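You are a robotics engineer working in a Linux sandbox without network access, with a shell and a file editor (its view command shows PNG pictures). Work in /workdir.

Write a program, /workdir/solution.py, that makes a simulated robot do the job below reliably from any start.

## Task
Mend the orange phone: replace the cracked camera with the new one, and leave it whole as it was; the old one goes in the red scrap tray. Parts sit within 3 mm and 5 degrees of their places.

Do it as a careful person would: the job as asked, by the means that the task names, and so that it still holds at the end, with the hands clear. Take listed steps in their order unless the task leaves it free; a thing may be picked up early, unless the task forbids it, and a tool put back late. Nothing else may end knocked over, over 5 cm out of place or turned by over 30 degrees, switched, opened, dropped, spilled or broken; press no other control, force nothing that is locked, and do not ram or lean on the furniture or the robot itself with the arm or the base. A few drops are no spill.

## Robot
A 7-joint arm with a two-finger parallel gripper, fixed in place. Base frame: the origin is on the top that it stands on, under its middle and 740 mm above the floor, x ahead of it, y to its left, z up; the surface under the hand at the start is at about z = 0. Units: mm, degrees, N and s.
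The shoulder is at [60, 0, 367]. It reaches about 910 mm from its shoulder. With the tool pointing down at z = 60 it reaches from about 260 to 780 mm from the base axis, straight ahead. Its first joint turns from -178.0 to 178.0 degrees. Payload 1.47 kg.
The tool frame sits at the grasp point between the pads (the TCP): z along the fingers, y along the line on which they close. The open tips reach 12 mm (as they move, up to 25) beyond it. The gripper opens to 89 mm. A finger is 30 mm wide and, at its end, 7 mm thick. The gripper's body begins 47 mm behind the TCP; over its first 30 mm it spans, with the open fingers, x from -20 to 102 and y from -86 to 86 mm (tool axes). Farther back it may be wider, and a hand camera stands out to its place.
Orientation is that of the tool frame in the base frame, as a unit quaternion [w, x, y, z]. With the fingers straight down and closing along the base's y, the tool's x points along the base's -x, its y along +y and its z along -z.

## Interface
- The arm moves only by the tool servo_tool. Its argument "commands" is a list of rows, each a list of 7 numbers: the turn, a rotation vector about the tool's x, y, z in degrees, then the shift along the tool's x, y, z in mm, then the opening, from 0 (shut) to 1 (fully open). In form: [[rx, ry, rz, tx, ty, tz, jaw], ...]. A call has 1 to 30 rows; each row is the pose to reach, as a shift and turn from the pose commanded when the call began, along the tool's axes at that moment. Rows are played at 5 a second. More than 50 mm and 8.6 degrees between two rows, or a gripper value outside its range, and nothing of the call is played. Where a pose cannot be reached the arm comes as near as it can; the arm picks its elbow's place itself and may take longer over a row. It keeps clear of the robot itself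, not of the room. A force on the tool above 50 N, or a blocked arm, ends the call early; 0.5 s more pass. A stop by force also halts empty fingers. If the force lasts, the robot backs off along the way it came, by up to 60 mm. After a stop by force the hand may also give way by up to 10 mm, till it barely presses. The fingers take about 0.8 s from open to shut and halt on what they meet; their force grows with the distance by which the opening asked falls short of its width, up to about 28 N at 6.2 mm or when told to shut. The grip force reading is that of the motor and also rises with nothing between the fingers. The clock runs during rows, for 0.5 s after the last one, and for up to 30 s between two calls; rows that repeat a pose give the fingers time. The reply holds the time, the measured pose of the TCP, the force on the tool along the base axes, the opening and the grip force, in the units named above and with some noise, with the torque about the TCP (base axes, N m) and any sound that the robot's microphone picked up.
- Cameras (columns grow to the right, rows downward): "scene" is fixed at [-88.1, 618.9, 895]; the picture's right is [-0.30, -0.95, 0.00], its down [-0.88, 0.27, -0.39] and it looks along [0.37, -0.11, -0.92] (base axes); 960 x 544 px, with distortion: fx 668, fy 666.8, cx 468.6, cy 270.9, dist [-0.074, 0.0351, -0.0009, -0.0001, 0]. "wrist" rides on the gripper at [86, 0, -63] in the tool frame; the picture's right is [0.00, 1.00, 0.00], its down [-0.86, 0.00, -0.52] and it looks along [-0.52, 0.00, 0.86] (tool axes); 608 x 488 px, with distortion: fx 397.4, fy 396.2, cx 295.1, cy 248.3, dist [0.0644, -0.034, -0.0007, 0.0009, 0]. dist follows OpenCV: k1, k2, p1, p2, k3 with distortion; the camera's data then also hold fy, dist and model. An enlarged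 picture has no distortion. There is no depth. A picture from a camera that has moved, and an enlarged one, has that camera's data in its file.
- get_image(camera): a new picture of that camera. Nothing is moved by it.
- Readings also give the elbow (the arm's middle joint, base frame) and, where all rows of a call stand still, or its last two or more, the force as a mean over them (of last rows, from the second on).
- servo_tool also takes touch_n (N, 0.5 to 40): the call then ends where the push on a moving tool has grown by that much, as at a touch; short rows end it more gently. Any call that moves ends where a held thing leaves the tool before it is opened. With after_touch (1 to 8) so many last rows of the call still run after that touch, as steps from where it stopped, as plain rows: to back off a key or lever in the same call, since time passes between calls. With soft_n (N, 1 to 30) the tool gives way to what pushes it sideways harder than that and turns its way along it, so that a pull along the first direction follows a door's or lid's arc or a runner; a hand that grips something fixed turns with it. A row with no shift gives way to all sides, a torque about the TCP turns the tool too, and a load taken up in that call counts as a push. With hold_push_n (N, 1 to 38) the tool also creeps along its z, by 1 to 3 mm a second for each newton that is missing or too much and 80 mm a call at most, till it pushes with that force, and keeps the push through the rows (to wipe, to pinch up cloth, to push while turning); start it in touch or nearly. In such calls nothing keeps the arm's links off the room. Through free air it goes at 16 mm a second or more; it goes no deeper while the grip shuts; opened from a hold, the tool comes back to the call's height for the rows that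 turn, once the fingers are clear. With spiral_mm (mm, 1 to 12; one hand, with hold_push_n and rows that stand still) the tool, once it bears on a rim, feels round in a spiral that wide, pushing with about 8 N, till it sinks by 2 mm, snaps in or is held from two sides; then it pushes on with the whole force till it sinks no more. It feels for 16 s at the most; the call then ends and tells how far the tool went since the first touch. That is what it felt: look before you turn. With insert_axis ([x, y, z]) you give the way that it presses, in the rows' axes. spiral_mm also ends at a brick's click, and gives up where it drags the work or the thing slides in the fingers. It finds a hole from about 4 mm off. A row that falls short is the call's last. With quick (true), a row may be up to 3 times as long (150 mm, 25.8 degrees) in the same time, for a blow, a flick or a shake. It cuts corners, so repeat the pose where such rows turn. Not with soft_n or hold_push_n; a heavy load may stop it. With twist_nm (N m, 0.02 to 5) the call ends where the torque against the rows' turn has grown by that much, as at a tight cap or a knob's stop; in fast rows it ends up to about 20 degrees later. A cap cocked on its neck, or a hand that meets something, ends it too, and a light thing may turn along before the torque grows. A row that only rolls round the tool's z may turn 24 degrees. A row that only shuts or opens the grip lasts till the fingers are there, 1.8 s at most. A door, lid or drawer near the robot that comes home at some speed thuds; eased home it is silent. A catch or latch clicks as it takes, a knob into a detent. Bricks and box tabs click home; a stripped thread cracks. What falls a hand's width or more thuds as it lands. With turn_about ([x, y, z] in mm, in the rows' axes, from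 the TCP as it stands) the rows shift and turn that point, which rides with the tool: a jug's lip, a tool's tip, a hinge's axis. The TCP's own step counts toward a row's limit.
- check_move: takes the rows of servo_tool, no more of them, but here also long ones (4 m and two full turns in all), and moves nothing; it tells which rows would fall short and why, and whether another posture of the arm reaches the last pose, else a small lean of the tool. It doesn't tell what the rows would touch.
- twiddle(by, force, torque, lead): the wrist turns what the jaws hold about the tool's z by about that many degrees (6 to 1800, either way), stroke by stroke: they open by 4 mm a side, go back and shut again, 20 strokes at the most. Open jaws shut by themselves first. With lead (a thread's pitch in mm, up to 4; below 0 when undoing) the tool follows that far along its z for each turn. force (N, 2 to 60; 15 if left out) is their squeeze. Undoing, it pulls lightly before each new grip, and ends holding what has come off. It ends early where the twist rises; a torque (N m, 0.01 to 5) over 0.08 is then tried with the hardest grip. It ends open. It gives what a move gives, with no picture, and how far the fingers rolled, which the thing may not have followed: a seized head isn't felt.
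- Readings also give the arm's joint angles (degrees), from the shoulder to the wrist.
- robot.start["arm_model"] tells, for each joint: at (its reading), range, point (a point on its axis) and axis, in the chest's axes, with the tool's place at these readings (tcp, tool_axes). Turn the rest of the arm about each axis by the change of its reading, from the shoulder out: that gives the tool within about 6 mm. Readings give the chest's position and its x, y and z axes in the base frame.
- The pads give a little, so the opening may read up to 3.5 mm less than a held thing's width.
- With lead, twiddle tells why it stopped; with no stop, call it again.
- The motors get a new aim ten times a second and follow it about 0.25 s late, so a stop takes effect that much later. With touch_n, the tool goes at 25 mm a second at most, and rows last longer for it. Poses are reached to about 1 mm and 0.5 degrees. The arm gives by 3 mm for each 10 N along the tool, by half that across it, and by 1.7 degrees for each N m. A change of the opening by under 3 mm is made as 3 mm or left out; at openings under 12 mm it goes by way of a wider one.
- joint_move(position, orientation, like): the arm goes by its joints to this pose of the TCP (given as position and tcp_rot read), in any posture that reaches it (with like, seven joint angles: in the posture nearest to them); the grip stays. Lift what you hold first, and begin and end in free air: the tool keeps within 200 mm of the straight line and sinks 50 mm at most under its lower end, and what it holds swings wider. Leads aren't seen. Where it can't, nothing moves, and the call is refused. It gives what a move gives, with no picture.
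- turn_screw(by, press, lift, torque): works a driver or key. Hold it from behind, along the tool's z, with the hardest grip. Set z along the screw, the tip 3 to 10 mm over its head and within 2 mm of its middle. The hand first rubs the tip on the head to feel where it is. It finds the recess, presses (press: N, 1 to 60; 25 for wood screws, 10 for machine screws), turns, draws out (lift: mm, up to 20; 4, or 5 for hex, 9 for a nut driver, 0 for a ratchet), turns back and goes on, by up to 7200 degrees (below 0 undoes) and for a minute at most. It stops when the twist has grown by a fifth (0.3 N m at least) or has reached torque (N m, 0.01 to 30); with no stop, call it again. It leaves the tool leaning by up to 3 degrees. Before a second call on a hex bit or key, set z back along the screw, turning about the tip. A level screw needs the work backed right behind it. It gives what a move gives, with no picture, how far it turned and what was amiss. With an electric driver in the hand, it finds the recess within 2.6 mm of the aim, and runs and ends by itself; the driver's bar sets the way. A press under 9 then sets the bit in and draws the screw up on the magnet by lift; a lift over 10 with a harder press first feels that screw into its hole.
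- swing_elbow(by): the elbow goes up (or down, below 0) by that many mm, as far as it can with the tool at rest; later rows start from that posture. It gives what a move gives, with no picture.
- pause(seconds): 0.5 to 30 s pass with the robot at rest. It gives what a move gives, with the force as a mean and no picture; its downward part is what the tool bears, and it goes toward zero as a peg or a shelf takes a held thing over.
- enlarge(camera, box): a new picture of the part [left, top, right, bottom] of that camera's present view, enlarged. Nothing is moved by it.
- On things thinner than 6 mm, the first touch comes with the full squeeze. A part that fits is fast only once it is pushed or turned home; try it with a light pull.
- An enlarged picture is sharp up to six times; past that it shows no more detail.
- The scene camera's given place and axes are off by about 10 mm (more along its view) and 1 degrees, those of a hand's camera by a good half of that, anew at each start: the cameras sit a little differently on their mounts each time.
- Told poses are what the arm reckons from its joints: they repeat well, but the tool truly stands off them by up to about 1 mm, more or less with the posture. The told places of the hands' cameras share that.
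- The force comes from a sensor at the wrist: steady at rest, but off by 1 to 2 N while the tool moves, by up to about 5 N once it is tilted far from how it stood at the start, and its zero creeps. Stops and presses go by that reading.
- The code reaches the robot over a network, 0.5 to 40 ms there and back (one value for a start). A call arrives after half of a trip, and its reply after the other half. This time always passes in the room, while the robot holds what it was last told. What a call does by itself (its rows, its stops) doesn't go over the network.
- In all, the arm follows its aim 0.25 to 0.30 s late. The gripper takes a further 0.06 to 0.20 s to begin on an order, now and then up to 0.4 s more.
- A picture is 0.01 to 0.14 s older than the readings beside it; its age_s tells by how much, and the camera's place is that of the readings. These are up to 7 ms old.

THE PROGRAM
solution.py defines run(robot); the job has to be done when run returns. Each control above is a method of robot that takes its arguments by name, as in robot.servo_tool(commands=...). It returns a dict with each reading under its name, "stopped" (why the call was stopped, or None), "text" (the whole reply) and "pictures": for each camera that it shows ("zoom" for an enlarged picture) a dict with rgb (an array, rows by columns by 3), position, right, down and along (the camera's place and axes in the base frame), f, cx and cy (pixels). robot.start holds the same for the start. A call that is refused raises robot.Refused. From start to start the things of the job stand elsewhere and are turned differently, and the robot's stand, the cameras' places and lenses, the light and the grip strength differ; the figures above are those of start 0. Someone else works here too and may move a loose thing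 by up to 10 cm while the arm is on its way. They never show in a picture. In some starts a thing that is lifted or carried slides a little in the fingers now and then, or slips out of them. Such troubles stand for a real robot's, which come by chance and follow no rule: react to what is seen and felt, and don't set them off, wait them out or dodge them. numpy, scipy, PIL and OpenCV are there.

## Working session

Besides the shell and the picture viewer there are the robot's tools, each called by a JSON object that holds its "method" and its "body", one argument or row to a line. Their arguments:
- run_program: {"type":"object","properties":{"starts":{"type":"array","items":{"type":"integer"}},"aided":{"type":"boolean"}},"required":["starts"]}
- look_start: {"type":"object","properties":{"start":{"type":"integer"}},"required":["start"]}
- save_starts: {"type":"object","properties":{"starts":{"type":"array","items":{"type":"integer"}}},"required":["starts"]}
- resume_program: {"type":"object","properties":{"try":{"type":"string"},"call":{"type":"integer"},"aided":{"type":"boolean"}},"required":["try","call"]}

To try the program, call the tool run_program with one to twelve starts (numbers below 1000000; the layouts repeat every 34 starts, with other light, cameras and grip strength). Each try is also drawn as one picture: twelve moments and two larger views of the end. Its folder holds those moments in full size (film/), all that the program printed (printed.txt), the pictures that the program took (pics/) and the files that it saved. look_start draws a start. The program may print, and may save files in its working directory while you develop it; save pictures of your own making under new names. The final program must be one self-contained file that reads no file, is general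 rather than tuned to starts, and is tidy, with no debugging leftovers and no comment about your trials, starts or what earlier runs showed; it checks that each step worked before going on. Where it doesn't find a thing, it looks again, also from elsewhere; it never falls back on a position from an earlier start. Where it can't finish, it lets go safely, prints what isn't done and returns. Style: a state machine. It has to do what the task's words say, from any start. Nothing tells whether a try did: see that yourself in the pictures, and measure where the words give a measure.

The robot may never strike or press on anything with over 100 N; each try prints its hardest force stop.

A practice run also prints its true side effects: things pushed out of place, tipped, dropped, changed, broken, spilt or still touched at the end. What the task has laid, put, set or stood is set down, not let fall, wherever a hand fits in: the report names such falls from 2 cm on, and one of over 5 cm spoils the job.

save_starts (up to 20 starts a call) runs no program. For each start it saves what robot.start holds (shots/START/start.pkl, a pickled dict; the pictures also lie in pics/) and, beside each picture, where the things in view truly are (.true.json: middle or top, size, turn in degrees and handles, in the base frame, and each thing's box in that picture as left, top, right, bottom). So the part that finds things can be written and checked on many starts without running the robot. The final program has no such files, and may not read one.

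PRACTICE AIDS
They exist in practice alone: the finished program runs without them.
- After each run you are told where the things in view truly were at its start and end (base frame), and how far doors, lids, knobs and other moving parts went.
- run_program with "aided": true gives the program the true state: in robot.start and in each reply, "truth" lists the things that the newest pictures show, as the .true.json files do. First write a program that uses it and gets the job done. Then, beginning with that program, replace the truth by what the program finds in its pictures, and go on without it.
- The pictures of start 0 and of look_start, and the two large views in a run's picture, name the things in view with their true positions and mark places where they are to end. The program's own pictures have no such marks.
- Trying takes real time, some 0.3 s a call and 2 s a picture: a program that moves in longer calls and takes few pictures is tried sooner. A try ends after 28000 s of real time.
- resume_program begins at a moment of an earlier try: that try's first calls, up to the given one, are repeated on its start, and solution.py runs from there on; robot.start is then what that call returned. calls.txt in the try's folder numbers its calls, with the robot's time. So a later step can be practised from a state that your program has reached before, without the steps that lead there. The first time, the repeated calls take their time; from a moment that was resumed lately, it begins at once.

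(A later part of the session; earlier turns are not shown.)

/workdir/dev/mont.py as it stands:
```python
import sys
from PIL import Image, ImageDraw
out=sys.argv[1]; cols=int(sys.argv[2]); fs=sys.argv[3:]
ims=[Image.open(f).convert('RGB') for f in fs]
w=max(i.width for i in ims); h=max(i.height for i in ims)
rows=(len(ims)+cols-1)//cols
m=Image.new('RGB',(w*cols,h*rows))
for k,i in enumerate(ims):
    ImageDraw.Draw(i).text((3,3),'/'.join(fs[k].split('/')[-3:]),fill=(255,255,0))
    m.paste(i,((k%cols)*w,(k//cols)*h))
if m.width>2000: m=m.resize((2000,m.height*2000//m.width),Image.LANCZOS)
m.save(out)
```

View /tmp/m1.png

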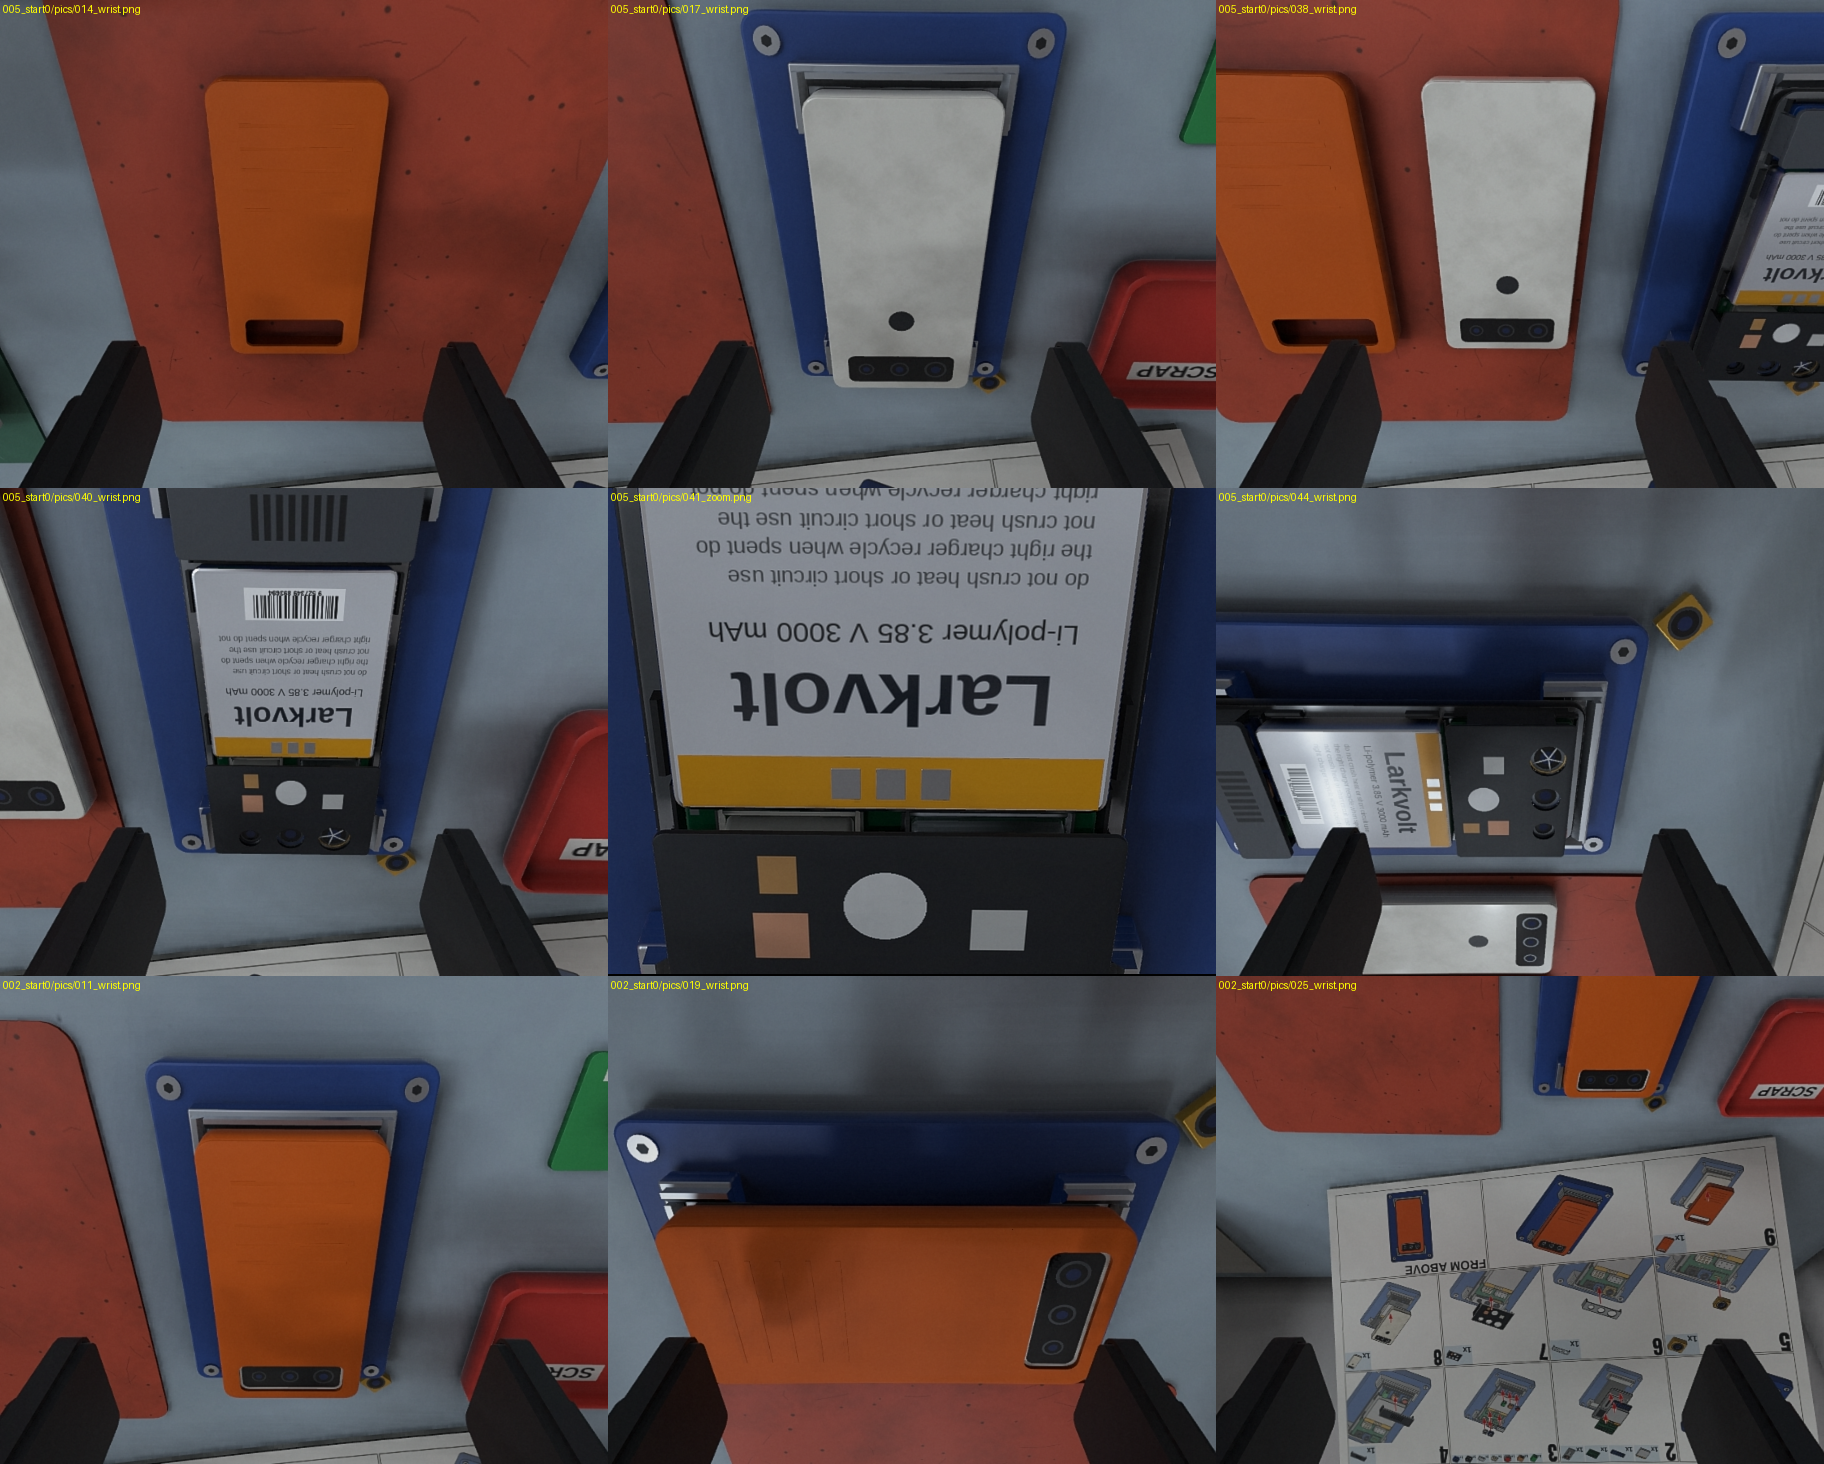

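View /tmp/m2.png

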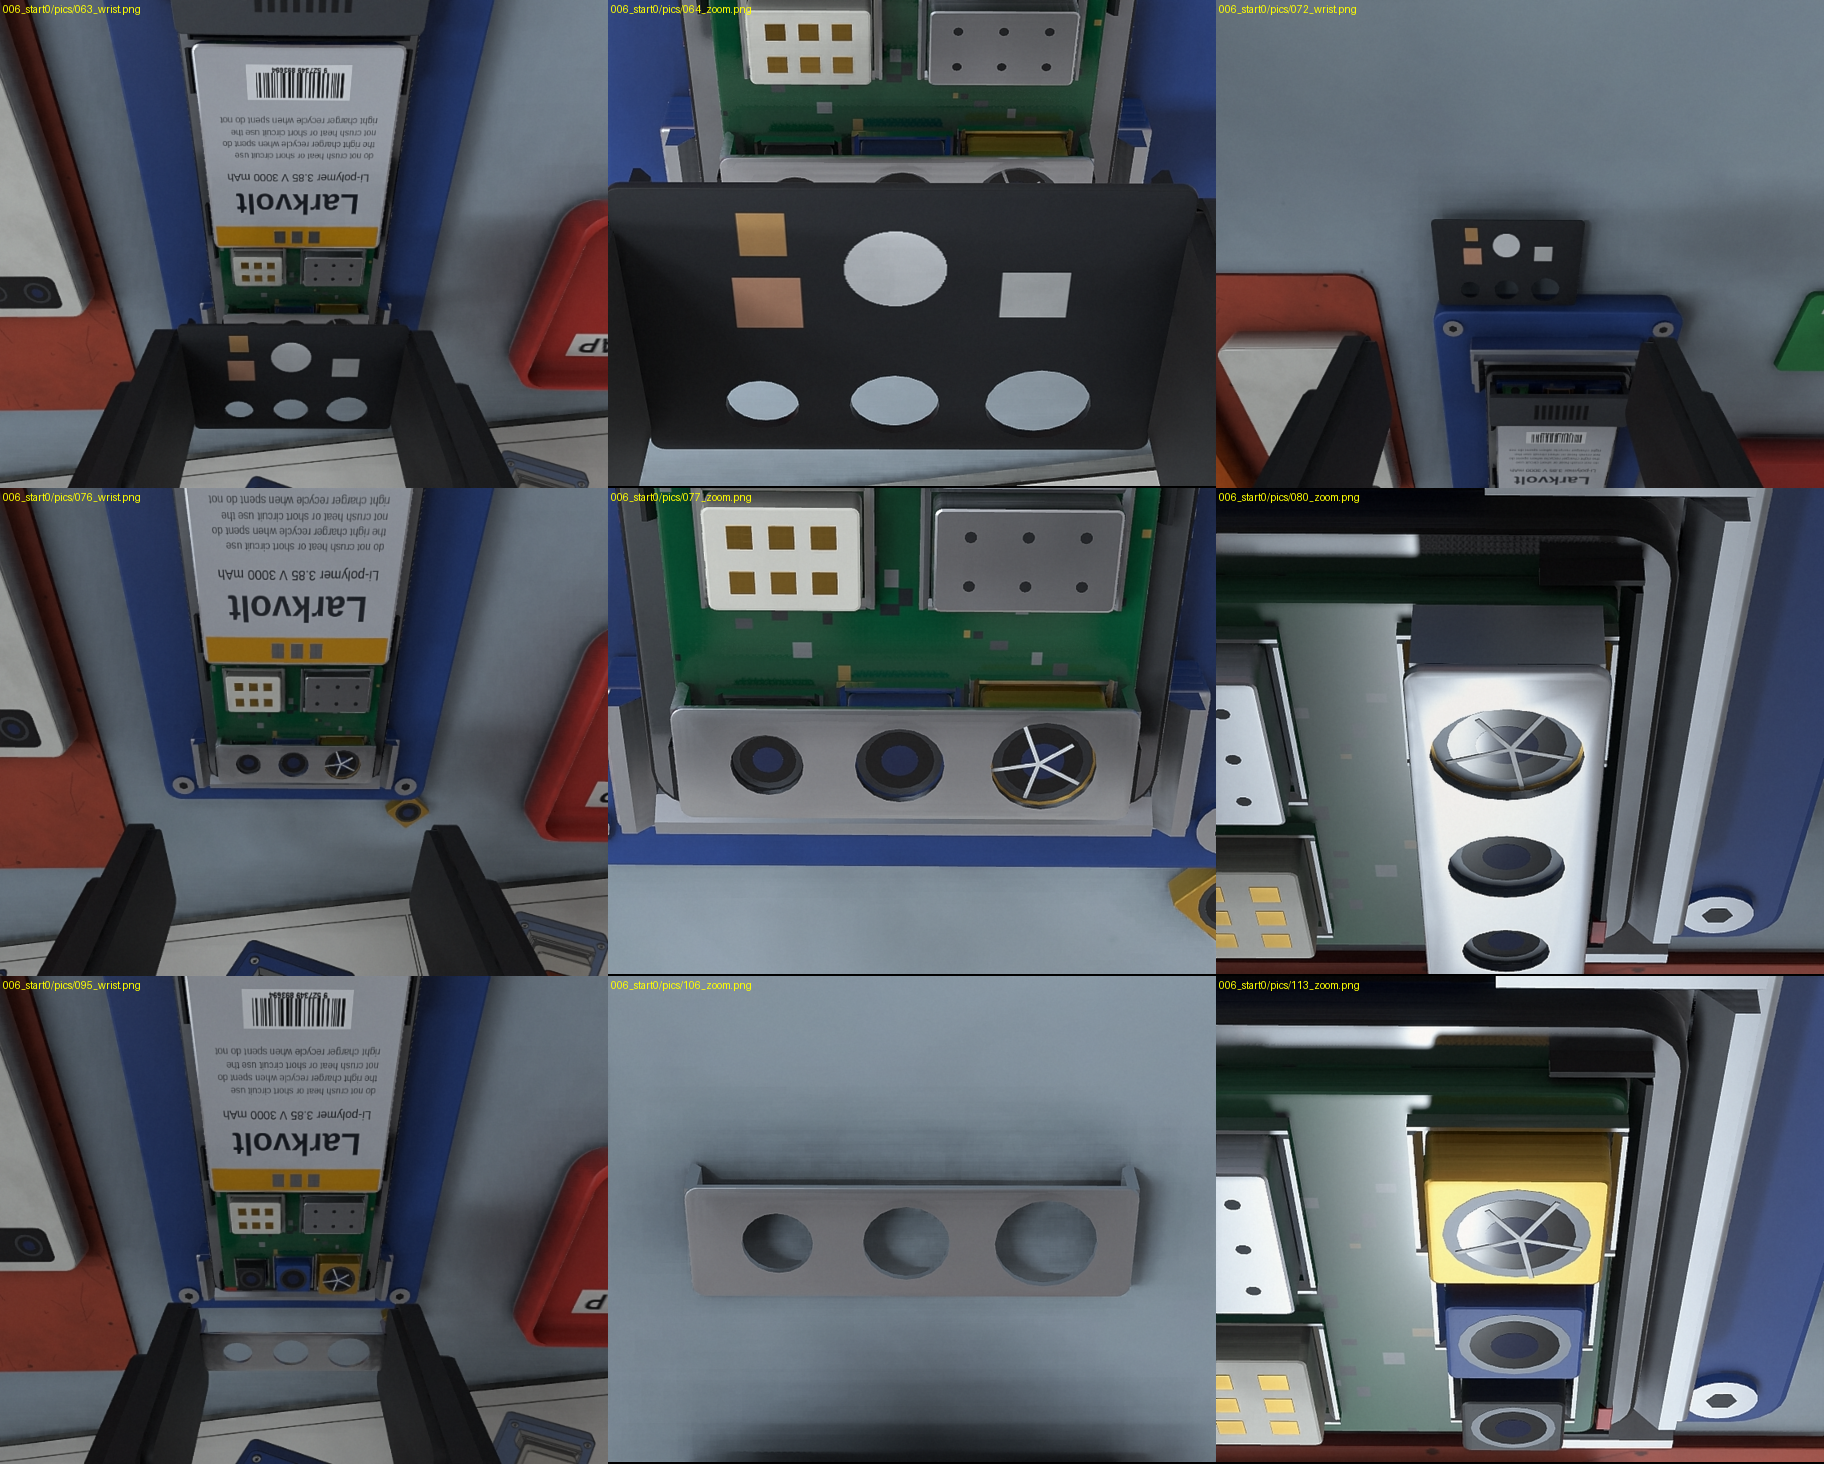

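```bash
cd /workdir && cat runs/006_start0/pics/076_wrist.json; echo; cat runs/006_start0/pics/077_zoom.json; echo; python3 - <<'E'
import pickle
st=pickle.load(open('shots/3/start.pkl','rb'))
for k,v in st.items():
    if k=='pictures':
        for c in v: print(c,{a:b for a,b in v[c].items() if a!='rgb'})
    elif k!='text': print(k,v)
E
```

```text
{"position": [193.3, 519.4, 142.0], "right": [-0.0013, 1.0, -0.0001], "down": [0.8568, 0.0011, 0.5156], "along": [0.5156, 0.0006, -0.8568], "f": 397.4, "cx": 295.1, "cy": 248.3, "fy": 396.2, "dist": [0.0644, -0.034, -0.0007, 0.0009, 0], "model": "radial", "age_s": 0.126}
{"position": [193.7, 519.1, 141.8], "right": [-0.0003, 1.0, -0.0004], "down": [0.8564, 0.0005, 0.5163], "along": [0.5163, -0.0002, -0.8564], "f": 1171.4, "cx": 300.0, "cy": 189.6, "age_s": 0.133}
stopped None
time_s 0.0
position [456.7, -77.8, 337.5]
tcp_rot [-0.001, -0.002, 1.0, -0.001]
contact_force [0.0, 0.0, 0.0]
ft_torque [0.0, 0.0, 0.0]
width 88.7
gripper_force 0.0
joint angles [-99.7, -53.4, 66.6, 124.7, 47.5, 85.5, 129.2]
elbow [144.8, 211.0, 559.0]
chest position [0.2, 0.0, 367.1]
chest axes [[1.0, -0.0002, 0.0], [0.0002, 1.0, 0.0], [0.0, 0.0, 1.0]]
scene {'position': array([252.9, 314. , 892.4]), 'right': array([-0.6805, -0.7327,  0.    ]), 'down': array([-0.6899,  0.6408, -0.3367]), 'along': array([ 0.2467, -0.2292, -0.9416]), 'f': 626.5, 'cx': 468.6, 'cy': 270.9, 'fy': 625.4, 'dist': array([-0.074 ,  0.0351, -0.0009, -0.0001,  0.    ]), 'model': 'radial', 'age_s': 0.074}
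wrist {'position': array([371.5, -77.9, 399.4]), 'right': array([-0.0032,  1.    , -0.0012]), 'down': array([0.8565, 0.0033, 0.5161]), 'along': array([ 5.161e-01,  6.000e-04, -8.565e-01]), 'f': 397.4, 'cx': 295.1, 'cy': 248.3, 'fy': 396.2, 'dist': array([ 0.0644, -0.034 , -0.0007,  0.0009,  0.    ]), 'model': 'radial', 'age_s': 0.038}
arm_model {'at': [-99.67, -53.39, 66.56, 124.72, 47.49, 85.53, 129.25], 'range': [[-175.0, 175.0], [-116.0, 118.0], [-175.0, 175.0], [-3.0, 181.0], [-175.0, 175.0], [-95.0, 178.0], [-175.0, 175.0]], 'point': [[60.0, 0.0, 0.0], [60.0, 0.0, 0.0], [99.5, 231.9, 174.8], [144.9, 211.5, 191.5], [408.8, -18.8, 217.2], [408.8, -18.8, 217.2], [457.0, -77.6, 120.3]], 'axis': [[0.0, 0.0, 1.0], [0.9858, -0.1679, 0.0], [0.1348, 0.7913, 0.5963], [0.484, 0.4726, -0.7365], [0.6339, -0.7695, -0.0771], [0.7717, 0.636, -0.0022], [-0.0012, -0.002, -1.0]], 'slides': [False, False, False, False, False, False, False], 'tcp': [456.8, -77.9, -29.5], 'tool_axes': [[-1.0, -0.0043, 0.0012], [-0.0043, 1.0, -0.002], [-0.0012, -0.002, -1.0]]}
```

```bash
cd /workdir && cat > dev/core.py <<'E'
import cv2
import numpy as np
from scipy.optimize import least_squares
from scipy.spatial.transform import Rotation

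OPEN = 88.8


# ---------------------------------------------------------------- geometry

def rigid(shift=(0, 0, 0), turn=(0, 0, 0)):
    """A 4 x 4 pose from a shift (mm) and a rotation vector (degrees)."""
    pose = np.eye(4)
    pose[:3, :3] = Rotation.from_rotvec(np.asarray(turn, float), degrees=True).as_matrix()
    pose[:3, 3] = shift
    return pose


def flat(x, y, z, yaw=0.0):
    return rigid((x, y, z), (0, 0, yaw))


def hand_pose(x, y, z, heading=180.0, lean=0.0):
    """Fingers down, hand camera toward heading; lean tips the hand away from its camera."""
    return flat(x, y, z, heading) @ rigid(turn=(0, -lean, 0)) @ rigid(turn=(180, 0, 0))


def moved(pose, shift):
    return rigid(shift) @ pose


def apply(pose, points):
    return np.asarray(points, float) @ pose[:3, :3].T + pose[:3, 3]


def inverse(pose):
    return np.linalg.inv(pose)


def turn_of(pose):
    return Rotation.from_matrix(pose[:3, :3]).as_rotvec(degrees=True)


def yaw_of(pose):
    return float(np.degrees(np.arctan2(pose[1, 0], pose[0, 0])))


def tilt_of(pose):
    return float(np.degrees(np.arccos(np.clip(pose[2, 2], -1, 1))))


def wrap(angle, period=360.0):
    return (angle + period / 2) % period - period / 2


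def direction(angle):
    return np.array([np.cos(np.radians(angle)), np.sin(np.radians(angle))])


def tool_pose(reading):
    w, x, y, z = reading["tcp_rot"]
    pose = rigid(reading["position"])
    pose[:3, :3] = Rotation.from_quat([x, y, z, w]).as_matrix()
    return pose


def camera_pose(picture):
    pose = rigid(picture["position"])
    axes = np.column_stack([picture["right"], picture["down"], picture["along"]])
    pose[:3, :3] = Rotation.from_matrix(axes).as_matrix()
    return pose


def tip_depth(opening):
    """How far the fingertips reach beyond the TCP."""
    return float(np.interp(opening, [0, 12, 18, 27, 36, 44, 52.8, 61.9, 76.1, 88.8],
                           [24.5, 25.2, 25.3, 25.05, 24.5, 23.7, 22.5, 20.8, 16.8, 12.2]))


# ---------------------------------------------------------------- pictures

class View:
    """One picture with the pose of its camera."""

    def __init__(self, picture, pose, gains=(1, 1, 1)):
        self.rgb = np.asarray(picture["rgb"], np.float32) * np.asarray(gains, np.float32)
        self.pose = pose
        self.focal = np.array([picture["f"], picture.get("fy", picture["f"])], float)
        self.centre = np.array([picture["cx"], picture["cy"]], float)
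        self.dist = np.asarray(picture.get("dist", np.zeros(5)), float)
        self.size = np.array(self.rgb.shape[1::-1])

    def project(self, points, pose=None):
        local = apply(inverse(self.pose if pose is None else pose), points)
        depth = np.maximum(local[..., 2], 1e-3)
        x, y = np.clip(local[..., 0] / depth, -1.6, 1.6), np.clip(local[..., 1] / depth, -1.6, 1.6)
        k1, k2, p1, p2, k3 = self.dist
        r2 = np.minimum(x * x + y * y, 2.2)
        gain = 1 + r2 * (k1 + r2 * (k2 + r2 * k3))
        bent = np.stack([x * gain + 2 * p1 * x * y + p2 * (r2 + 2 * x * x),
                         y * gain + p1 * (r2 + 2 * y * y) + 2 * p2 * x * y], -1)
        return bent * self.focal + self.centre

    def shows(self, pixels, margin=0):
        return np.all((pixels >= margin) & (pixels <= self.size - 1 - margin), -1)

    def sample(self, pixels, image=None):
        pixels = pixels.astype(np.float32)
        return cv2.remap(self.rgb if image is None else image, pixels[..., 0], pixels[..., 1],
                         cv2.INTER_LINEAR, borderMode=cv2.BORDER_REPLICATE)

    def plan(self, grid, z):
        """The picture as seen from straight above on the level z, and where it holds."""
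        pixels = self.project(grid.points(z))
        return self.sample(pixels), self.shows(pixels)


class Grid:
    """A raster over the bench: columns run along x, rows along y."""

    def __init__(self, low, high, step):
        self.low, self.step = np.asarray(low, float), step
        self.shape = tuple(np.ceil((np.asarray(high) - self.low) / step).astype(int)[::-1] + 1)

    @classmethod
    def around(cls, centre, half, step):
        return cls(np.asarray(centre[:2]) - half, np.asarray(centre[:2]) + half, step)

    def points(self, z):
        rows, columns = np.indices(self.shape)
        return np.dstack([self.place(np.dstack([columns, rows])), np.full(self.shape, z)])

    def place(self, cells):
        return self.low + np.asarray(cells, float) * self.step

    def cell(self, places):
        return (np.asarray(places, float)[..., :2] - self.low) / self.step
E
cat > dev/e1.py <<'E'

import pickle
def go(robot,last,T,jaw=1.0,hold=1,**kw):
    for _ in range(3):
        rel=inverse(tool_pose(last))@T; rv=turn_of(rel); dp=rel[:3,3]
        n=int(max(1,np.ceil(np.linalg.norm(dp)/45),np.ceil(np.linalg.norm(rv)/8)))
        rows=[[*map(float,rv*k/n),*map(float,dp*k/n),jaw] for k in range(1,n+1)]
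        done=n+hold<=30
        last=robot.servo_tool(commands=(rows+[rows[-1]]*hold)[:30],**kw)
        if done or last['stopped']: break
    return last
def run(robot):
    r=robot.start
    ph=[t for t in r['truth'] if t['name']=='bumper case'][0]
    F=flat(ph['centre'][0],ph['centre'][1],0,ph['yaw']+90)
    T=tool_pose(r); r=go(robot,r,moved(T,[0,0,370-T[2,3]]))
    G=F@hand_pose(-60,-20,370)
    az=np.degrees(np.arctan2(G[1,3],G[0,3]-60))
    x,y,z,w=Rotation.from_matrix(G[:3,:3]).as_quat()
    r=robot.joint_move(position=G[:3,3].tolist(),orientation=[w,x,y,z],like=[az,10,0,100,0,70,wrap(az-yaw_of(G))])
    print('j',r['joint angles'],r['time_s'],r['elbow'])
    out=[]
    for a in [(-60,-20,370,180,0),(20,0,260,180,0),(0,0,150,180,0),(10,0,120,180,0),(0,35,130,180,0),(0,-35,130,180,0),(0,0,130,135,0),(0,0,130,90,0),(0,0,130,45,0),(-30,0,130,180,15)]:
        r=go(robot,r,F@hand_pose(*a)); r=robot.get_image(camera='wrist'); out.append(r)
        print(a,r['joint angles'],np.round(turn_of(inverse(tool_pose(r))@F@hand_pose(*a)),2))
    pickle.dump((F,out),open('cal.pkl','wb'))
    r=go(robot,r,F@hand_pose(-60,0,200))
E
cat dev/core.py dev/e1.py > solution.py
```

```text
(no output)
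```

{"method": "run_program", "body": {
  "starts": [0,1,3,13,17],
  "aided": true
}}

```text
start 0: the program crashed; ended at 4 s after 4 calls; force stops 0; side effects: none; picture: runs/025_start0/film.png
truly, at the start (base frame, mm): opened chassis middle [220.0, 520.0, 23.0], turned -90.0 degrees; rear shell middle [220.0, 520.0, 30.0], turned -90.0 degrees; new camera middle [312.0, 568.0, 2.0], turned 46.0 degrees; bumper case middle [220.0, 520.0, 31.0], turned -90.0 degrees; red scrap tray top [275.0, 665.0, 4.0], turned -90.0 degrees; round cell middle [185.0, 130.0, 35.0], turned -90.0 degrees; round cell middle [237.0, 130.0, 35.0], turned -40.0 degrees
truly, at the end (base frame, mm): rear shell middle [220.0, 520.0, 30.0], turned -90.0 degrees; new camera middle [312.0, 568.0, 2.0], turned 46.0 degrees; bumper case middle [220.0, 520.0, 31.0], turned -90.0 degrees; red scrap tray top [275.0, 665.0, 4.0], turned -90.0 degrees; scrap tray middle [275.0, 665.0, 8.0], turned -90.0 degrees; repair leaflet middle [481.0, 493.0, 133.0], turned -79.0 degrees
j [79.6, 6.4, -1.1, 102.1, 0.2, 71.6, -101.5] 2.7 [75.9, 83.1, 652.1]
Traceback (most recent call last):
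  File "solution.py", line 162, in run
    print(a,r['joint angles'],np.round(turn_of(inverse(tool_pose(r))@F@hand_pose(*a)),2))
            ~^^^^^^^^^^^^^^^^
KeyError: 'joint angles'

start 1: the program crashed; ended at 5 s after 4 calls; force stops 0; side effects: none; picture: runs/025_start1/film.png
truly, at the start (base frame, mm): opened chassis middle [520.0, -220.0, 23.0], turned -180.0 degrees; rear shell middle [520.0, -220.0, 30.0], turned -180.0 degrees; new camera middle [495.0, -96.0, 2.0], turned 107.0 degrees; bumper case middle [520.0, -220.0, 31.0], turned -180.0 degrees; red scrap tray top [626.0, -317.0, 4.0], turned -126.0 degrees
truly, at the end (base frame, mm): rear shell middle [520.0, -220.0, 30.0], turned -180.0 degrees; new camera middle [495.0, -96.0, 2.0], turned 107.0 degrees; bumper case middle [520.0, -220.0, 31.0], turned -180.0 degrees; red scrap tray top [626.0, -317.0, 4.0], turned -126.0 degrees; scrap tray middle [626.0, -317.0, 8.0], turned -126.0 degrees
j [-13.6, -1.7, -6.3, 111.7, -0.2, 69.9, -109.6] 3.9 [101.2, -16.0, 661.0]
Traceback (most recent call last):
  File "solution.py", line 162, in run
    print(a,r['joint angles'],np.round(turn_of(inverse(tool_pose(r))@F@hand_pose(*a)),2))
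            ~^^^^^^^^^^^^^^^^
KeyError: 'joint angles'

start 3: the program crashed; ended at 8 s after 4 calls; force stops 0; side effects: none; picture: runs/025_start3/film.png
truly, at the start (base frame, mm): opened chassis middle [488.0, 106.0, 23.0], turned -135.0 degrees; rear shell middle [488.0, 106.0, 30.0], turned -135.0 degrees; new camera middle [436.0, 2.0, 4.0], turned -103.0 degrees; bumper case middle [488.0, 106.0, 31.0], turned -135.0 degrees; red scrap tray top [594.0, 18.0, 4.0], turned -123.0 degrees; repair leaflet middle [685.0, -119.0, 133.0], turned -135.0 degrees; scrap tray middle [594.0, 18.0, 8.0], turned -123.0 degrees
truly, at the end (base frame, mm): rear shell middle [488.0, 106.0, 30.0], turned -135.0 degrees; new camera middle [436.0, 2.0, 4.0], turned -103.0 degrees; bumper case middle [488.0, 106.0, 31.0], turned -135.0 degrees; red scrap tray top [594.0, 18.0, 4.0], turned -123.0 degrees; scrap tray middle [594.0, 18.0, 8.0], turned -123.0 degrees
j [31.2, -15.8, -10.0, 125.9, -2.9, 70.0, -112.5] 6.5 [39.1, -22.9, 663.0]
Traceback (most recent call last):
  File "solution.py", line 162, in run
    print(a,r['joint angles'],np.round(turn_of(inverse(tool_pose(r))@F@hand_pose(*a)),2))
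            ~^^^^^^^^^^^^^^^^
KeyError: 'joint angles'

start 13: the program crashed; ended at 7 s after 4 calls; force stops 0; side effects: none; picture: runs/025_start13/film.png
truly, at the start (base frame, mm): opened chassis middle [354.0, -594.0, 23.0], turned 135.0 degrees; rear shell middle [354.0, -594.0, 30.0], turned 135.0 degrees; new camera middle [283.0, -583.0, 7.0], turned 157.0 degrees; bumper case middle [354.0, -594.0, 31.0], turned 135.0 degrees; red scrap tray top [450.0, -500.0, 4.0], turned 123.0 degrees; scrap tray middle [450.0, -500.0, 8.0], turned 123.0 degrees; round cell middle [103.0, -293.0, 35.0], turned 135.0 degrees; round cell middle [73.0, -264.0, 35.0], turned -125.0 degrees; round cell middle [43.0, -234.0, 35.0], turned -25.0 degrees; repair leaflet middle [159.0, -733.0, 133.0], turned 142.0 degrees
truly, at the end (base frame, mm): rear shell middle [354.0, -594.0, 30.0], turned 135.0 degrees; new camera middle [283.0, -583.0, 7.0], turned 157.0 degrees; bumper case middle [354.0, -594.0, 31.0], turned 135.0 degrees; red scrap tray top [450.0, -500.0, 4.0], turned 123.0 degrees; scrap tray middle [450.0, -500.0, 8.0], turned 123.0 degrees; repair leaflet middle [159.0, -733.0, 133.0], turned 142.0 degrees
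j [-60.4, 32.4, 2.2, 65.4, -1.3, 82.3, -103.1] 6.3 [161.0, -174.0, 586.0]
Traceback (most recent call last):
  File "solution.py", line 162, in run
    print(a,r['joint angles'],np.round(turn_of(inverse(tool_pose(r))@F@hand_pose(*a)),2))
            ~^^^^^^^^^^^^^^^^
KeyError: 'joint angles'

start 17: the program crashed; ended at 8 s after 4 calls; force stops 0; side effects: none; picture: runs/025_start17/film.png
truly, at the start (base frame, mm): opened chassis middle [523.0, 141.0, 23.0], turned -135.0 degrees; rear shell middle [523.0, 141.0, 30.0], turned -135.0 degrees; new camera middle [533.0, 38.0, 2.0], turned 152.0 degrees; bumper case middle [523.0, 141.0, 31.0], turned -135.0 degrees; red scrap tray top [637.0, 200.0, 4.0], turned 179.0 degrees; repair leaflet middle [676.0, -52.0, 133.0], turned -132.0 degrees; scrap tray middle [637.0, 200.0, 8.0], turned 179.0 degrees
truly, at the end (base frame, mm): rear shell middle [523.0, 141.0, 30.0], turned -135.0 degrees; new camera middle [533.0, 38.0, 2.0], turned 152.0 degrees; bumper case middle [523.0, 141.0, 31.0], turned -135.0 degrees; red scrap tray top [637.0, 200.0, 4.0], turned 179.0 degrees; scrap tray middle [637.0, 200.0, 8.0], turned 179.0 degrees; repair leaflet middle [676.0, -52.0, 133.0], turned -132.0 degrees
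j [21.7, -7.2, 0.9, 117.9, -0.1, 69.1, -112.3] 6.8 [73.9, 5.9, 664.0]
Traceback (most recent call last):
  File "solution.py", line 162, in run
    print(a,r['joint angles'],np.round(turn_of(inverse(tool_pose(r))@F@hand_pose(*a)),2))
            ~^^^^^^^^^^^^^^^^
KeyError: 'joint angles'
```

```bash
cd /workdir && python3 - <<'E'
s=open('dev/e1.py').read()
s=s.replace("""r=go(robot,r,F@hand_pose(*a)); r=robot.get_image(camera='wrist'); out.append(r)
        print(a,r['joint angles'],np.round(turn_of(inverse(tool_pose(r))@F@hand_pose(*a)),2))""","""r=go(robot,r,F@hand_pose(*a)); im=robot.get_image(camera='wrist'); out.append((r,im))""")
s=s.replace("print('j',r['joint angles'],r['time_s'],r['elbow'])","")
s+="    print(list(im))\n"
open('dev/e1.py','w').write(s)
E
cat dev/core.py dev/e1.py > solution.py
```

```text
(no output)
```

{"method": "run_program", "body": {
  "starts": [0,1,3,13],
  "aided": true
}}

```text
start 0: the program ran to its end; ended at 21 s after 23 calls; force stops 0; side effects: none; picture: runs/026_start0/film.png
truly, at the start (base frame, mm): opened chassis middle [220.0, 520.0, 23.0], turned -90.0 degrees; rear shell middle [220.0, 520.0, 30.0], turned -90.0 degrees; new camera middle [312.0, 568.0, 2.0], turned 46.0 degrees; bumper case middle [220.0, 520.0, 31.0], turned -90.0 degrees; red scrap tray top [275.0, 665.0, 4.0], turned -90.0 degrees; round cell middle [185.0, 130.0, 35.0], turned -90.0 degrees; round cell middle [237.0, 130.0, 35.0], turned -40.0 degrees
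truly, at the end (base frame, mm): rear shell middle [220.0, 520.0, 30.0], turned -90.0 degrees; new camera middle [312.0, 568.0, 2.0], turned 46.0 degrees; bumper case middle [220.0, 520.0, 31.0], turned -90.0 degrees; red scrap tray top [275.0, 665.0, 4.0], turned -90.0 degrees; scrap tray middle [275.0, 665.0, 8.0], turned -90.0 degrees; repair leaflet middle [481.0, 493.0, 133.0], turned -79.0 degrees; round cell middle [185.0, 130.0, 35.0], turned -90.0 degrees; round cell middle [237.0, 130.0, 35.0], turned -40.0 degrees
['stopped', 'text', 'taken', 'truth', 'pictures']

start 1: the program ran to its end; ended at 22 s after 23 calls; force stops 0; side effects: none; picture: runs/026_start1/film.png
truly, at the start (base frame, mm): opened chassis middle [520.0, -220.0, 23.0], turned -180.0 degrees; rear shell middle [520.0, -220.0, 30.0], turned -180.0 degrees; new camera middle [495.0, -96.0, 2.0], turned 107.0 degrees; bumper case middle [520.0, -220.0, 31.0], turned -180.0 degrees; red scrap tray top [626.0, -317.0, 4.0], turned -126.0 degrees
truly, at the end (base frame, mm): rear shell middle [520.0, -220.0, 30.0], turned -180.0 degrees; new camera middle [495.0, -96.0, 2.0], turned 107.0 degrees; bumper case middle [520.0, -220.0, 31.0], turned -180.0 degrees; red scrap tray top [626.0, -317.0, 4.0], turned -126.0 degrees; scrap tray middle [626.0, -317.0, 8.0], turned -126.0 degrees; repair leaflet middle [453.0, -519.0, 133.0], turned 180.0 degrees; round cell middle [130.0, -185.0, 35.0], turned 180.0 degrees; round cell middle [130.0, -237.0, 35.0], turned -130.0 degrees
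['stopped', 'text', 'taken', 'truth', 'pictures']

start 3: the program ran to its end; ended at 26 s after 23 calls; force stops 0; side effects: none; picture: runs/026_start3/film.png
truly, at the start (base frame, mm): opened chassis middle [488.0, 106.0, 23.0], turned -135.0 degrees; rear shell middle [488.0, 106.0, 30.0], turned -135.0 degrees; new camera middle [436.0, 2.0, 4.0], turned -103.0 degrees; bumper case middle [488.0, 106.0, 31.0], turned -135.0 degrees; red scrap tray top [594.0, 18.0, 4.0], turned -123.0 degrees; repair leaflet middle [685.0, -119.0, 133.0], turned -135.0 degrees; scrap tray middle [594.0, 18.0, 8.0], turned -123.0 degrees
truly, at the end (base frame, mm): rear shell middle [488.0, 106.0, 30.0], turned -135.0 degrees; new camera middle [436.0, 2.0, 4.0], turned -103.0 degrees; bumper case middle [488.0, 106.0, 31.0], turned -135.0 degrees; red scrap tray top [594.0, 18.0, 4.0], turned -123.0 degrees; scrap tray middle [594.0, 18.0, 8.0], turned -123.0 degrees; repair leaflet middle [685.0, -119.0, 133.0], turned -135.0 degrees; round cell middle [187.0, -145.0, 35.0], turned -135.0 degrees; round cell middle [224.0, -182.0, 35.0], turned -85.0 degrees
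['stopped', 'text', 'taken', 'truth', 'pictures']

start 13: the program ran to its end; ended at 25 s after 23 calls; force stops 0; side effects: none; picture: runs/026_start13/film.png
truly, at the start (base frame, mm): opened chassis middle [354.0, -594.0, 23.0], turned 135.0 degrees; rear shell middle [354.0, -594.0, 30.0], turned 135.0 degrees; new camera middle [283.0, -583.0, 7.0], turned 157.0 degrees; bumper case middle [354.0, -594.0, 31.0], turned 135.0 degrees; red scrap tray top [450.0, -500.0, 4.0], turned 123.0 degrees; scrap tray middle [450.0, -500.0, 8.0], turned 123.0 degrees; round cell middle [103.0, -293.0, 35.0], turned 135.0 degrees; round cell middle [73.0, -264.0, 35.0], turned -125.0 degrees; round cell middle [43.0, -234.0, 35.0], turned -25.0 degrees; repair leaflet middle [159.0, -733.0, 133.0], turned 142.0 degrees
truly, at the end (base frame, mm): rear shell middle [354.0, -594.0, 30.0], turned 135.0 degrees; new camera middle [283.0, -583.0, 7.0], turned 157.0 degrees; bumper case middle [354.0, -594.0, 31.0], turned 135.0 degrees; red scrap tray top [450.0, -500.0, 4.0], turned 123.0 degrees; scrap tray middle [450.0, -500.0, 8.0], turned 123.0 degrees; repair leaflet middle [159.0, -733.0, 133.0], turned 142.0 degrees; round cell middle [103.0, -293.0, 35.0], turned 135.0 degrees; round cell middle [66.0, -330.0, 35.0], turned -175.0 degrees
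['stopped', 'text', 'taken', 'truth', 'pictures']
```

```bash
cd /workdir && python3 dev/mont.py /tmp/m1.png 4 $(ls runs/026_start13/pics/*_wrist.png | tail -10) $(ls runs/026_start1/pics/*_wrist.png | sed -n 2,3p); python3 - <<'E'
import pickle,sys
sys.path.insert(0,'dev')
from core import *
for s in (0,1,3,13):
    F,out=pickle.load(open(f'runs/026_start{s}/cal.pkl','rb'))
    X=np.array([inverse(tool_pose(r))@camera_pose(im['pictures']['wrist']) for r,im in out])
    print(s,np.round(X[:,:3,3].mean(0),2),np.round(X[:,:3,3].std(0),2),np.round(np.mean([turn_of(x) for x in X],0),2),np.round(np.std([turn_of(x) for x in X],0),2), out[0][1]['taken'])
E
```

```text
0 [ 86.4   -0.2  -62.36] [0.44 0.21 0.1 ] [-24.4  -24.38  87.59] [0.04 0.05 0.03] 
1 [ 85.71   0.19 -61.91] [0.44 0.26 0.15] [-24.39 -24.47  87.58] [0.08 0.06 0.04] 
3 [ 86.05   0.47 -61.78] [0.53 0.39 0.22] [-24.39 -24.41  87.63] [0.05 0.07 0.04] 
13 [ 86.01  -0.53 -62.14] [0.28 0.28 0.23] [-24.47 -24.33  87.52] [0.07 0.05 0.04] 
```

View /tmp/m1.png

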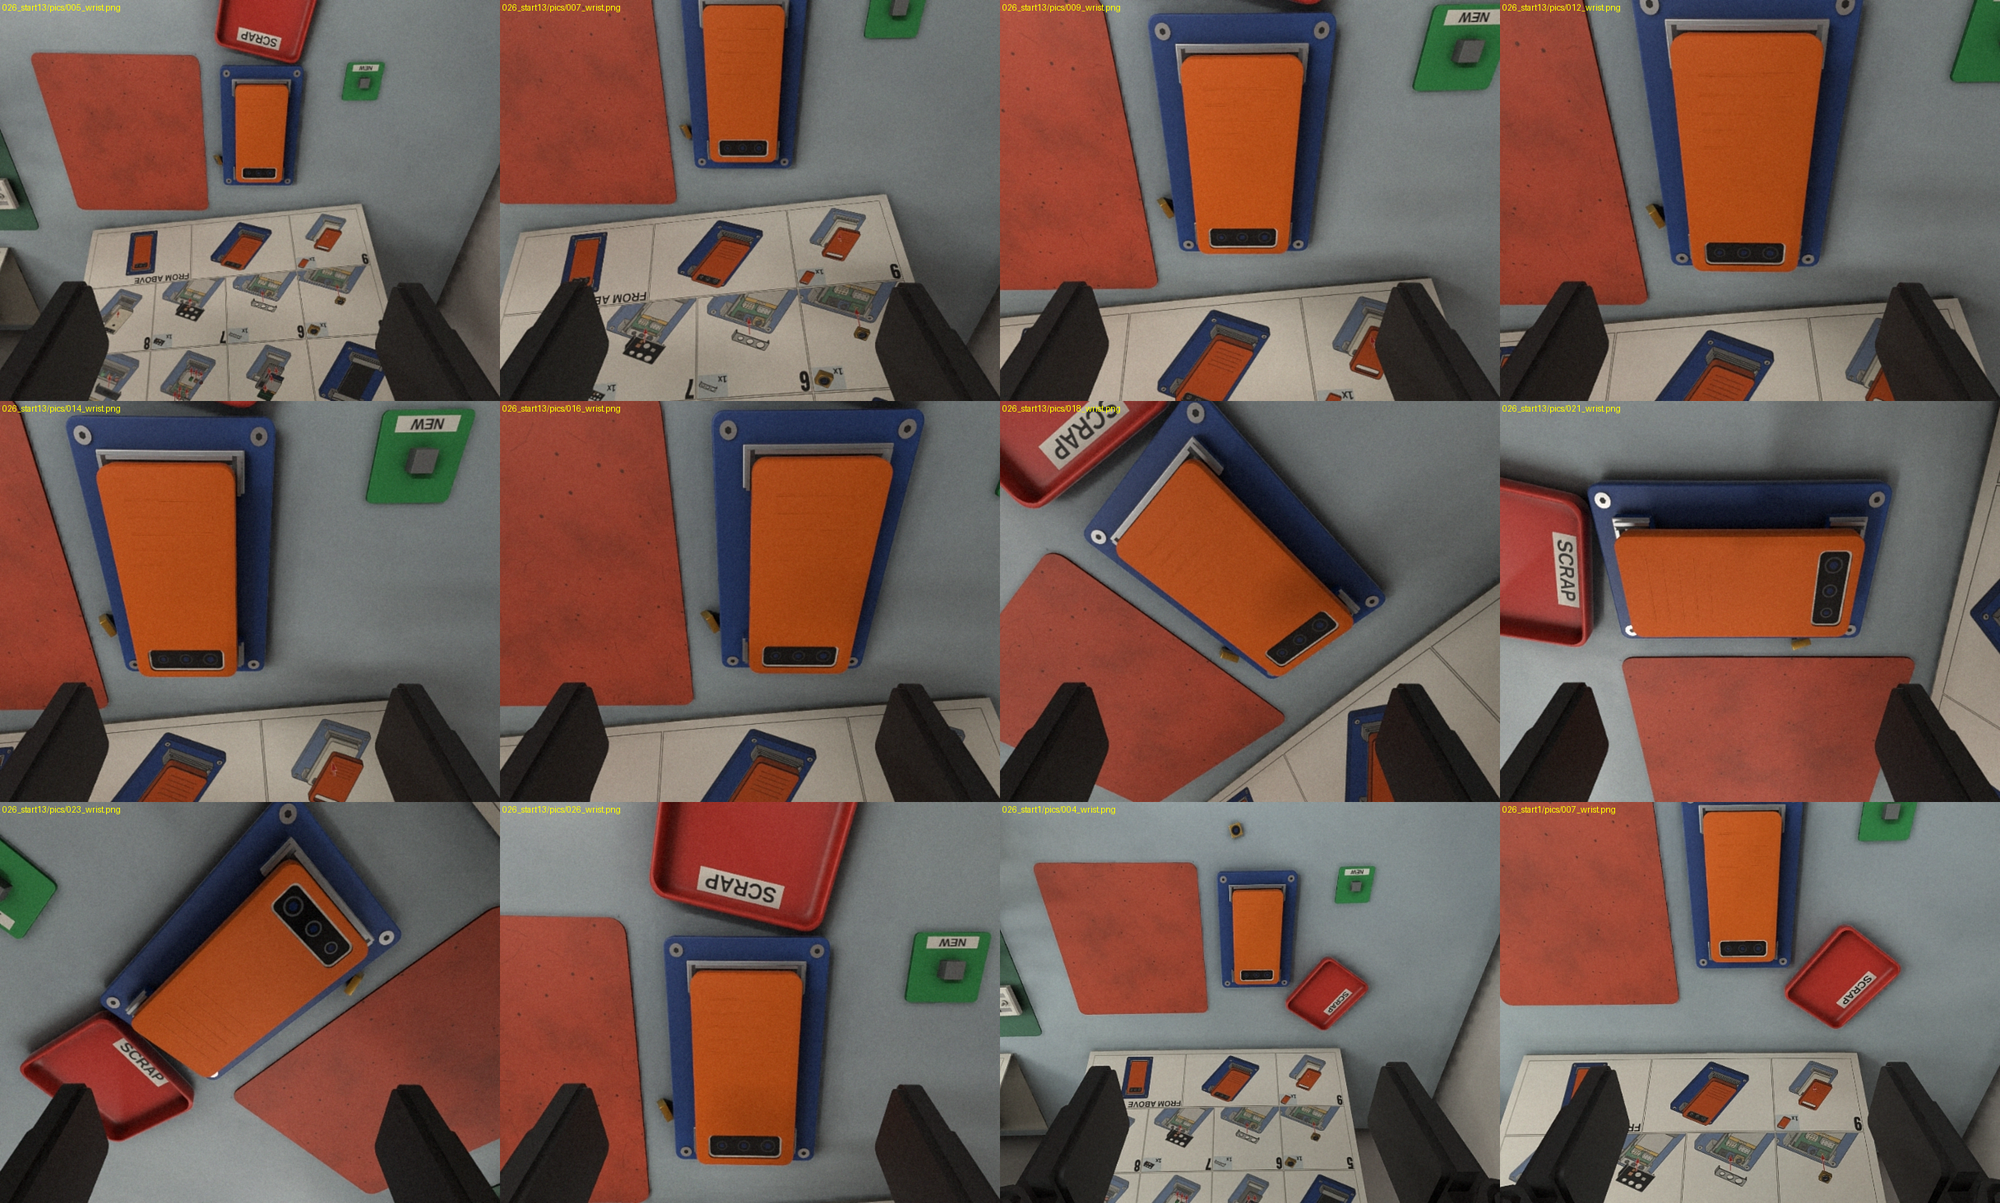

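```bash
cd /workdir && cat > dev/t1.py <<'E'
import pickle,sys
sys.path.insert(0,'dev')
from core import *
np.set_printoptions(suppress=True,linewidth=170,precision=2)
def disc(view,P,r=4.2,reach=9):
    g=Grid.around(P,reach+r+3,0.25); im,ok=view.plan(g,P[2])
    f=np.log(im[...,0]+8)-np.log(im[...,2]+8)
    n=int((r+2)/0.25); y,x=np.mgrid[-n:n+1,-n:n+1]*0.25; d=np.hypot(x,y)
    t=(d<r).astype(np.float32)
    sc=cv2.matchTemplate(f,t,cv2.TM_CCOEFF_NORMED); _,best,_,loc=cv2.minMaxLoc(sc)
    c=g.place(np.array(loc)+n)
    if not ok[loc[1]:loc[1]+2*n+1,loc[0]:loc[0]+2*n+1].all(): best=0
    # refine on the rim
    for it in range(2):
        a=np.arange(0,360,10); nn=direction(a).T; s=np.arange(-1.5,1.51,0.1)
        pts=c+nn[:,None]*(r+s)[None,:,None]
        v=view.sample(view.project(np.dstack([pts,np.full(pts.shape[:2],P[2])])))[...,0]
        gr=np.maximum(-np.gradient(cv2.GaussianBlur(v,(0,0),1.0,sigmaY=0.01),axis=1),0)**3
        rad=r+(gr*s).sum(1)/(gr.sum(1)+1e-9)
        sol=least_squares(lambda q:nn@q[:2]+q[2]-rad,[0,0,r],loss='cauchy',f_scale=0.1); c=c+sol.x[:2]
    return np.r_[c,P[2]],best,sol.x[2],np.mean(abs(sol.fun)<0.2)
for s in (0,1,3,13):
    F,out=pickle.load(open(f'runs/026_start{s}/cal.pkl','rb'))
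    if s==0: print(np.array([(inverse(tool_pose(r))@camera_pose(im['pictures']['wrist']))[:3,3] for r,im in out]).T)
    obs=[];rr=[]
    for k,(r,im) in enumerate(out[1:]):
        p=im['pictures']['wrist']; v=View(p,inverse(F)@camera_pose(p))
        for su in(-1,1):
            for sv in(-1,1):
                P,b,rad,q=disc(v,np.array([73*su,40*sv,10.]))
                if b>0.7 and q>0.8: obs.append((v,su,sv,v.project(P),k)); rr.append(rad)
    def res(q):
        D=rigid(q[:3],q[3:6]); J=flat(q[6],q[7],q[8],q[9])
        return np.concatenate([(v.project(apply(J,[q[10]*su,q[11]*sv,0]),v.pose@D)-px)*np.linalg.norm(v.pose[:3,3]-[73*su,40*sv,10])/400 for v,su,sv,px,k in obs])
    sol=least_squares(res,[0]*8+[10,0,73,40]); C=np.linalg.inv(sol.jac.T@sol.jac)*np.mean(sol.fun**2)
    print(s,len(obs),'r',np.mean(rr).round(2),'rms',np.sqrt(np.mean(sol.fun**2)).round(3),sol.x,'\n   sd',np.sqrt(np.diag(C)))
    e=sol.fun.reshape(-1,2); K=np.array([o[4] for o in obs])
    print('   per view',*[e[K==k].mean(0) for k in np.unique(K)])
E
python3 dev/t1.py
```

```text
[[ 86.6   86.9   86.7   86.2   86.7   86.7   86.05  85.62  85.73  86.77]
 [ -0.23   0.1    0.07  -0.33  -0.39   0.02  -0.53  -0.38  -0.23  -0.09]
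 [-62.2  -62.5  -62.4  -62.4  -62.3  -62.3  -62.51 -62.34 -62.37 -62.24]]
0 24 r 4.32 rms 0.22 [-0.1  -1.16  8.64 -0.19  0.37 -0.34 -0.64 -0.06 16.3   0.   71.46 41.68] 
   sd [0.27 0.54 0.43 0.08 0.07 0.06 0.07 0.06 0.74 0.08 0.15 0.08]
   per view [-0.12 -0.19] [0.05 0.3 ] [ 0.43 -0.01] [0.01 0.14] [-0.17 -0.35] [ 0.2  -0.33] [ 0.11 -0.01] [-0.04  0.25] [-0.2 -0. ]
1 27 r 3.88 rms 0.102 [-2.52  3.69 -9.47 -0.12  0.44  0.78  0.72 -0.23 12.7   0.01 71.81 41.91] 
   sd [0.14 0.28 0.2  0.04 0.04 0.03 0.03 0.03 0.37 0.04 0.08 0.04]
   per view [ 0.12 -0.04] [-0.14  0.07] [-0.05 -0.02] [ 0.08 -0.03] [0.01 0.12] [-0.12 -0.22] [-0.05 -0.1 ] [0.1  0.07] [0.08 0.  ]
3 24 r 4.21 rms 0.176 [-0.71  5.94  9.06  0.54 -0.59  0.12  0.98  1.14 11.77  0.17 72.01 42.02] 
   sd [0.22 0.43 0.33 0.06 0.06 0.05 0.05 0.05 0.59 0.06 0.13 0.07]
   per view [ 0.13 -0.3 ] [-0.08 -0.04] [-0.21  0.08] [ 0.08 -0.11] [-0.21  0.29] [-0.06  0.01] [ 0.1  -0.05] [-0.06  0.04] [0.24 0.01]
13 24 r 4.14 rms 0.215 [ 0.83  0.08  3.13 -0.11 -0.22 -0.14 -0.97  0.17 12.24  0.13 71.79 41.9 ] 
   sd [0.28 0.56 0.43 0.08 0.08 0.06 0.07 0.07 0.76 0.08 0.16 0.08]
   per view [0.08 0.18] [-0.15 -0.31] [-0.19 -0.16] [-0.04  0.2 ] [0.17 0.12] [0.08 0.02] [ 0.4  -0.25] [-0.23  0.37] [-0.03 -0.01]
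```

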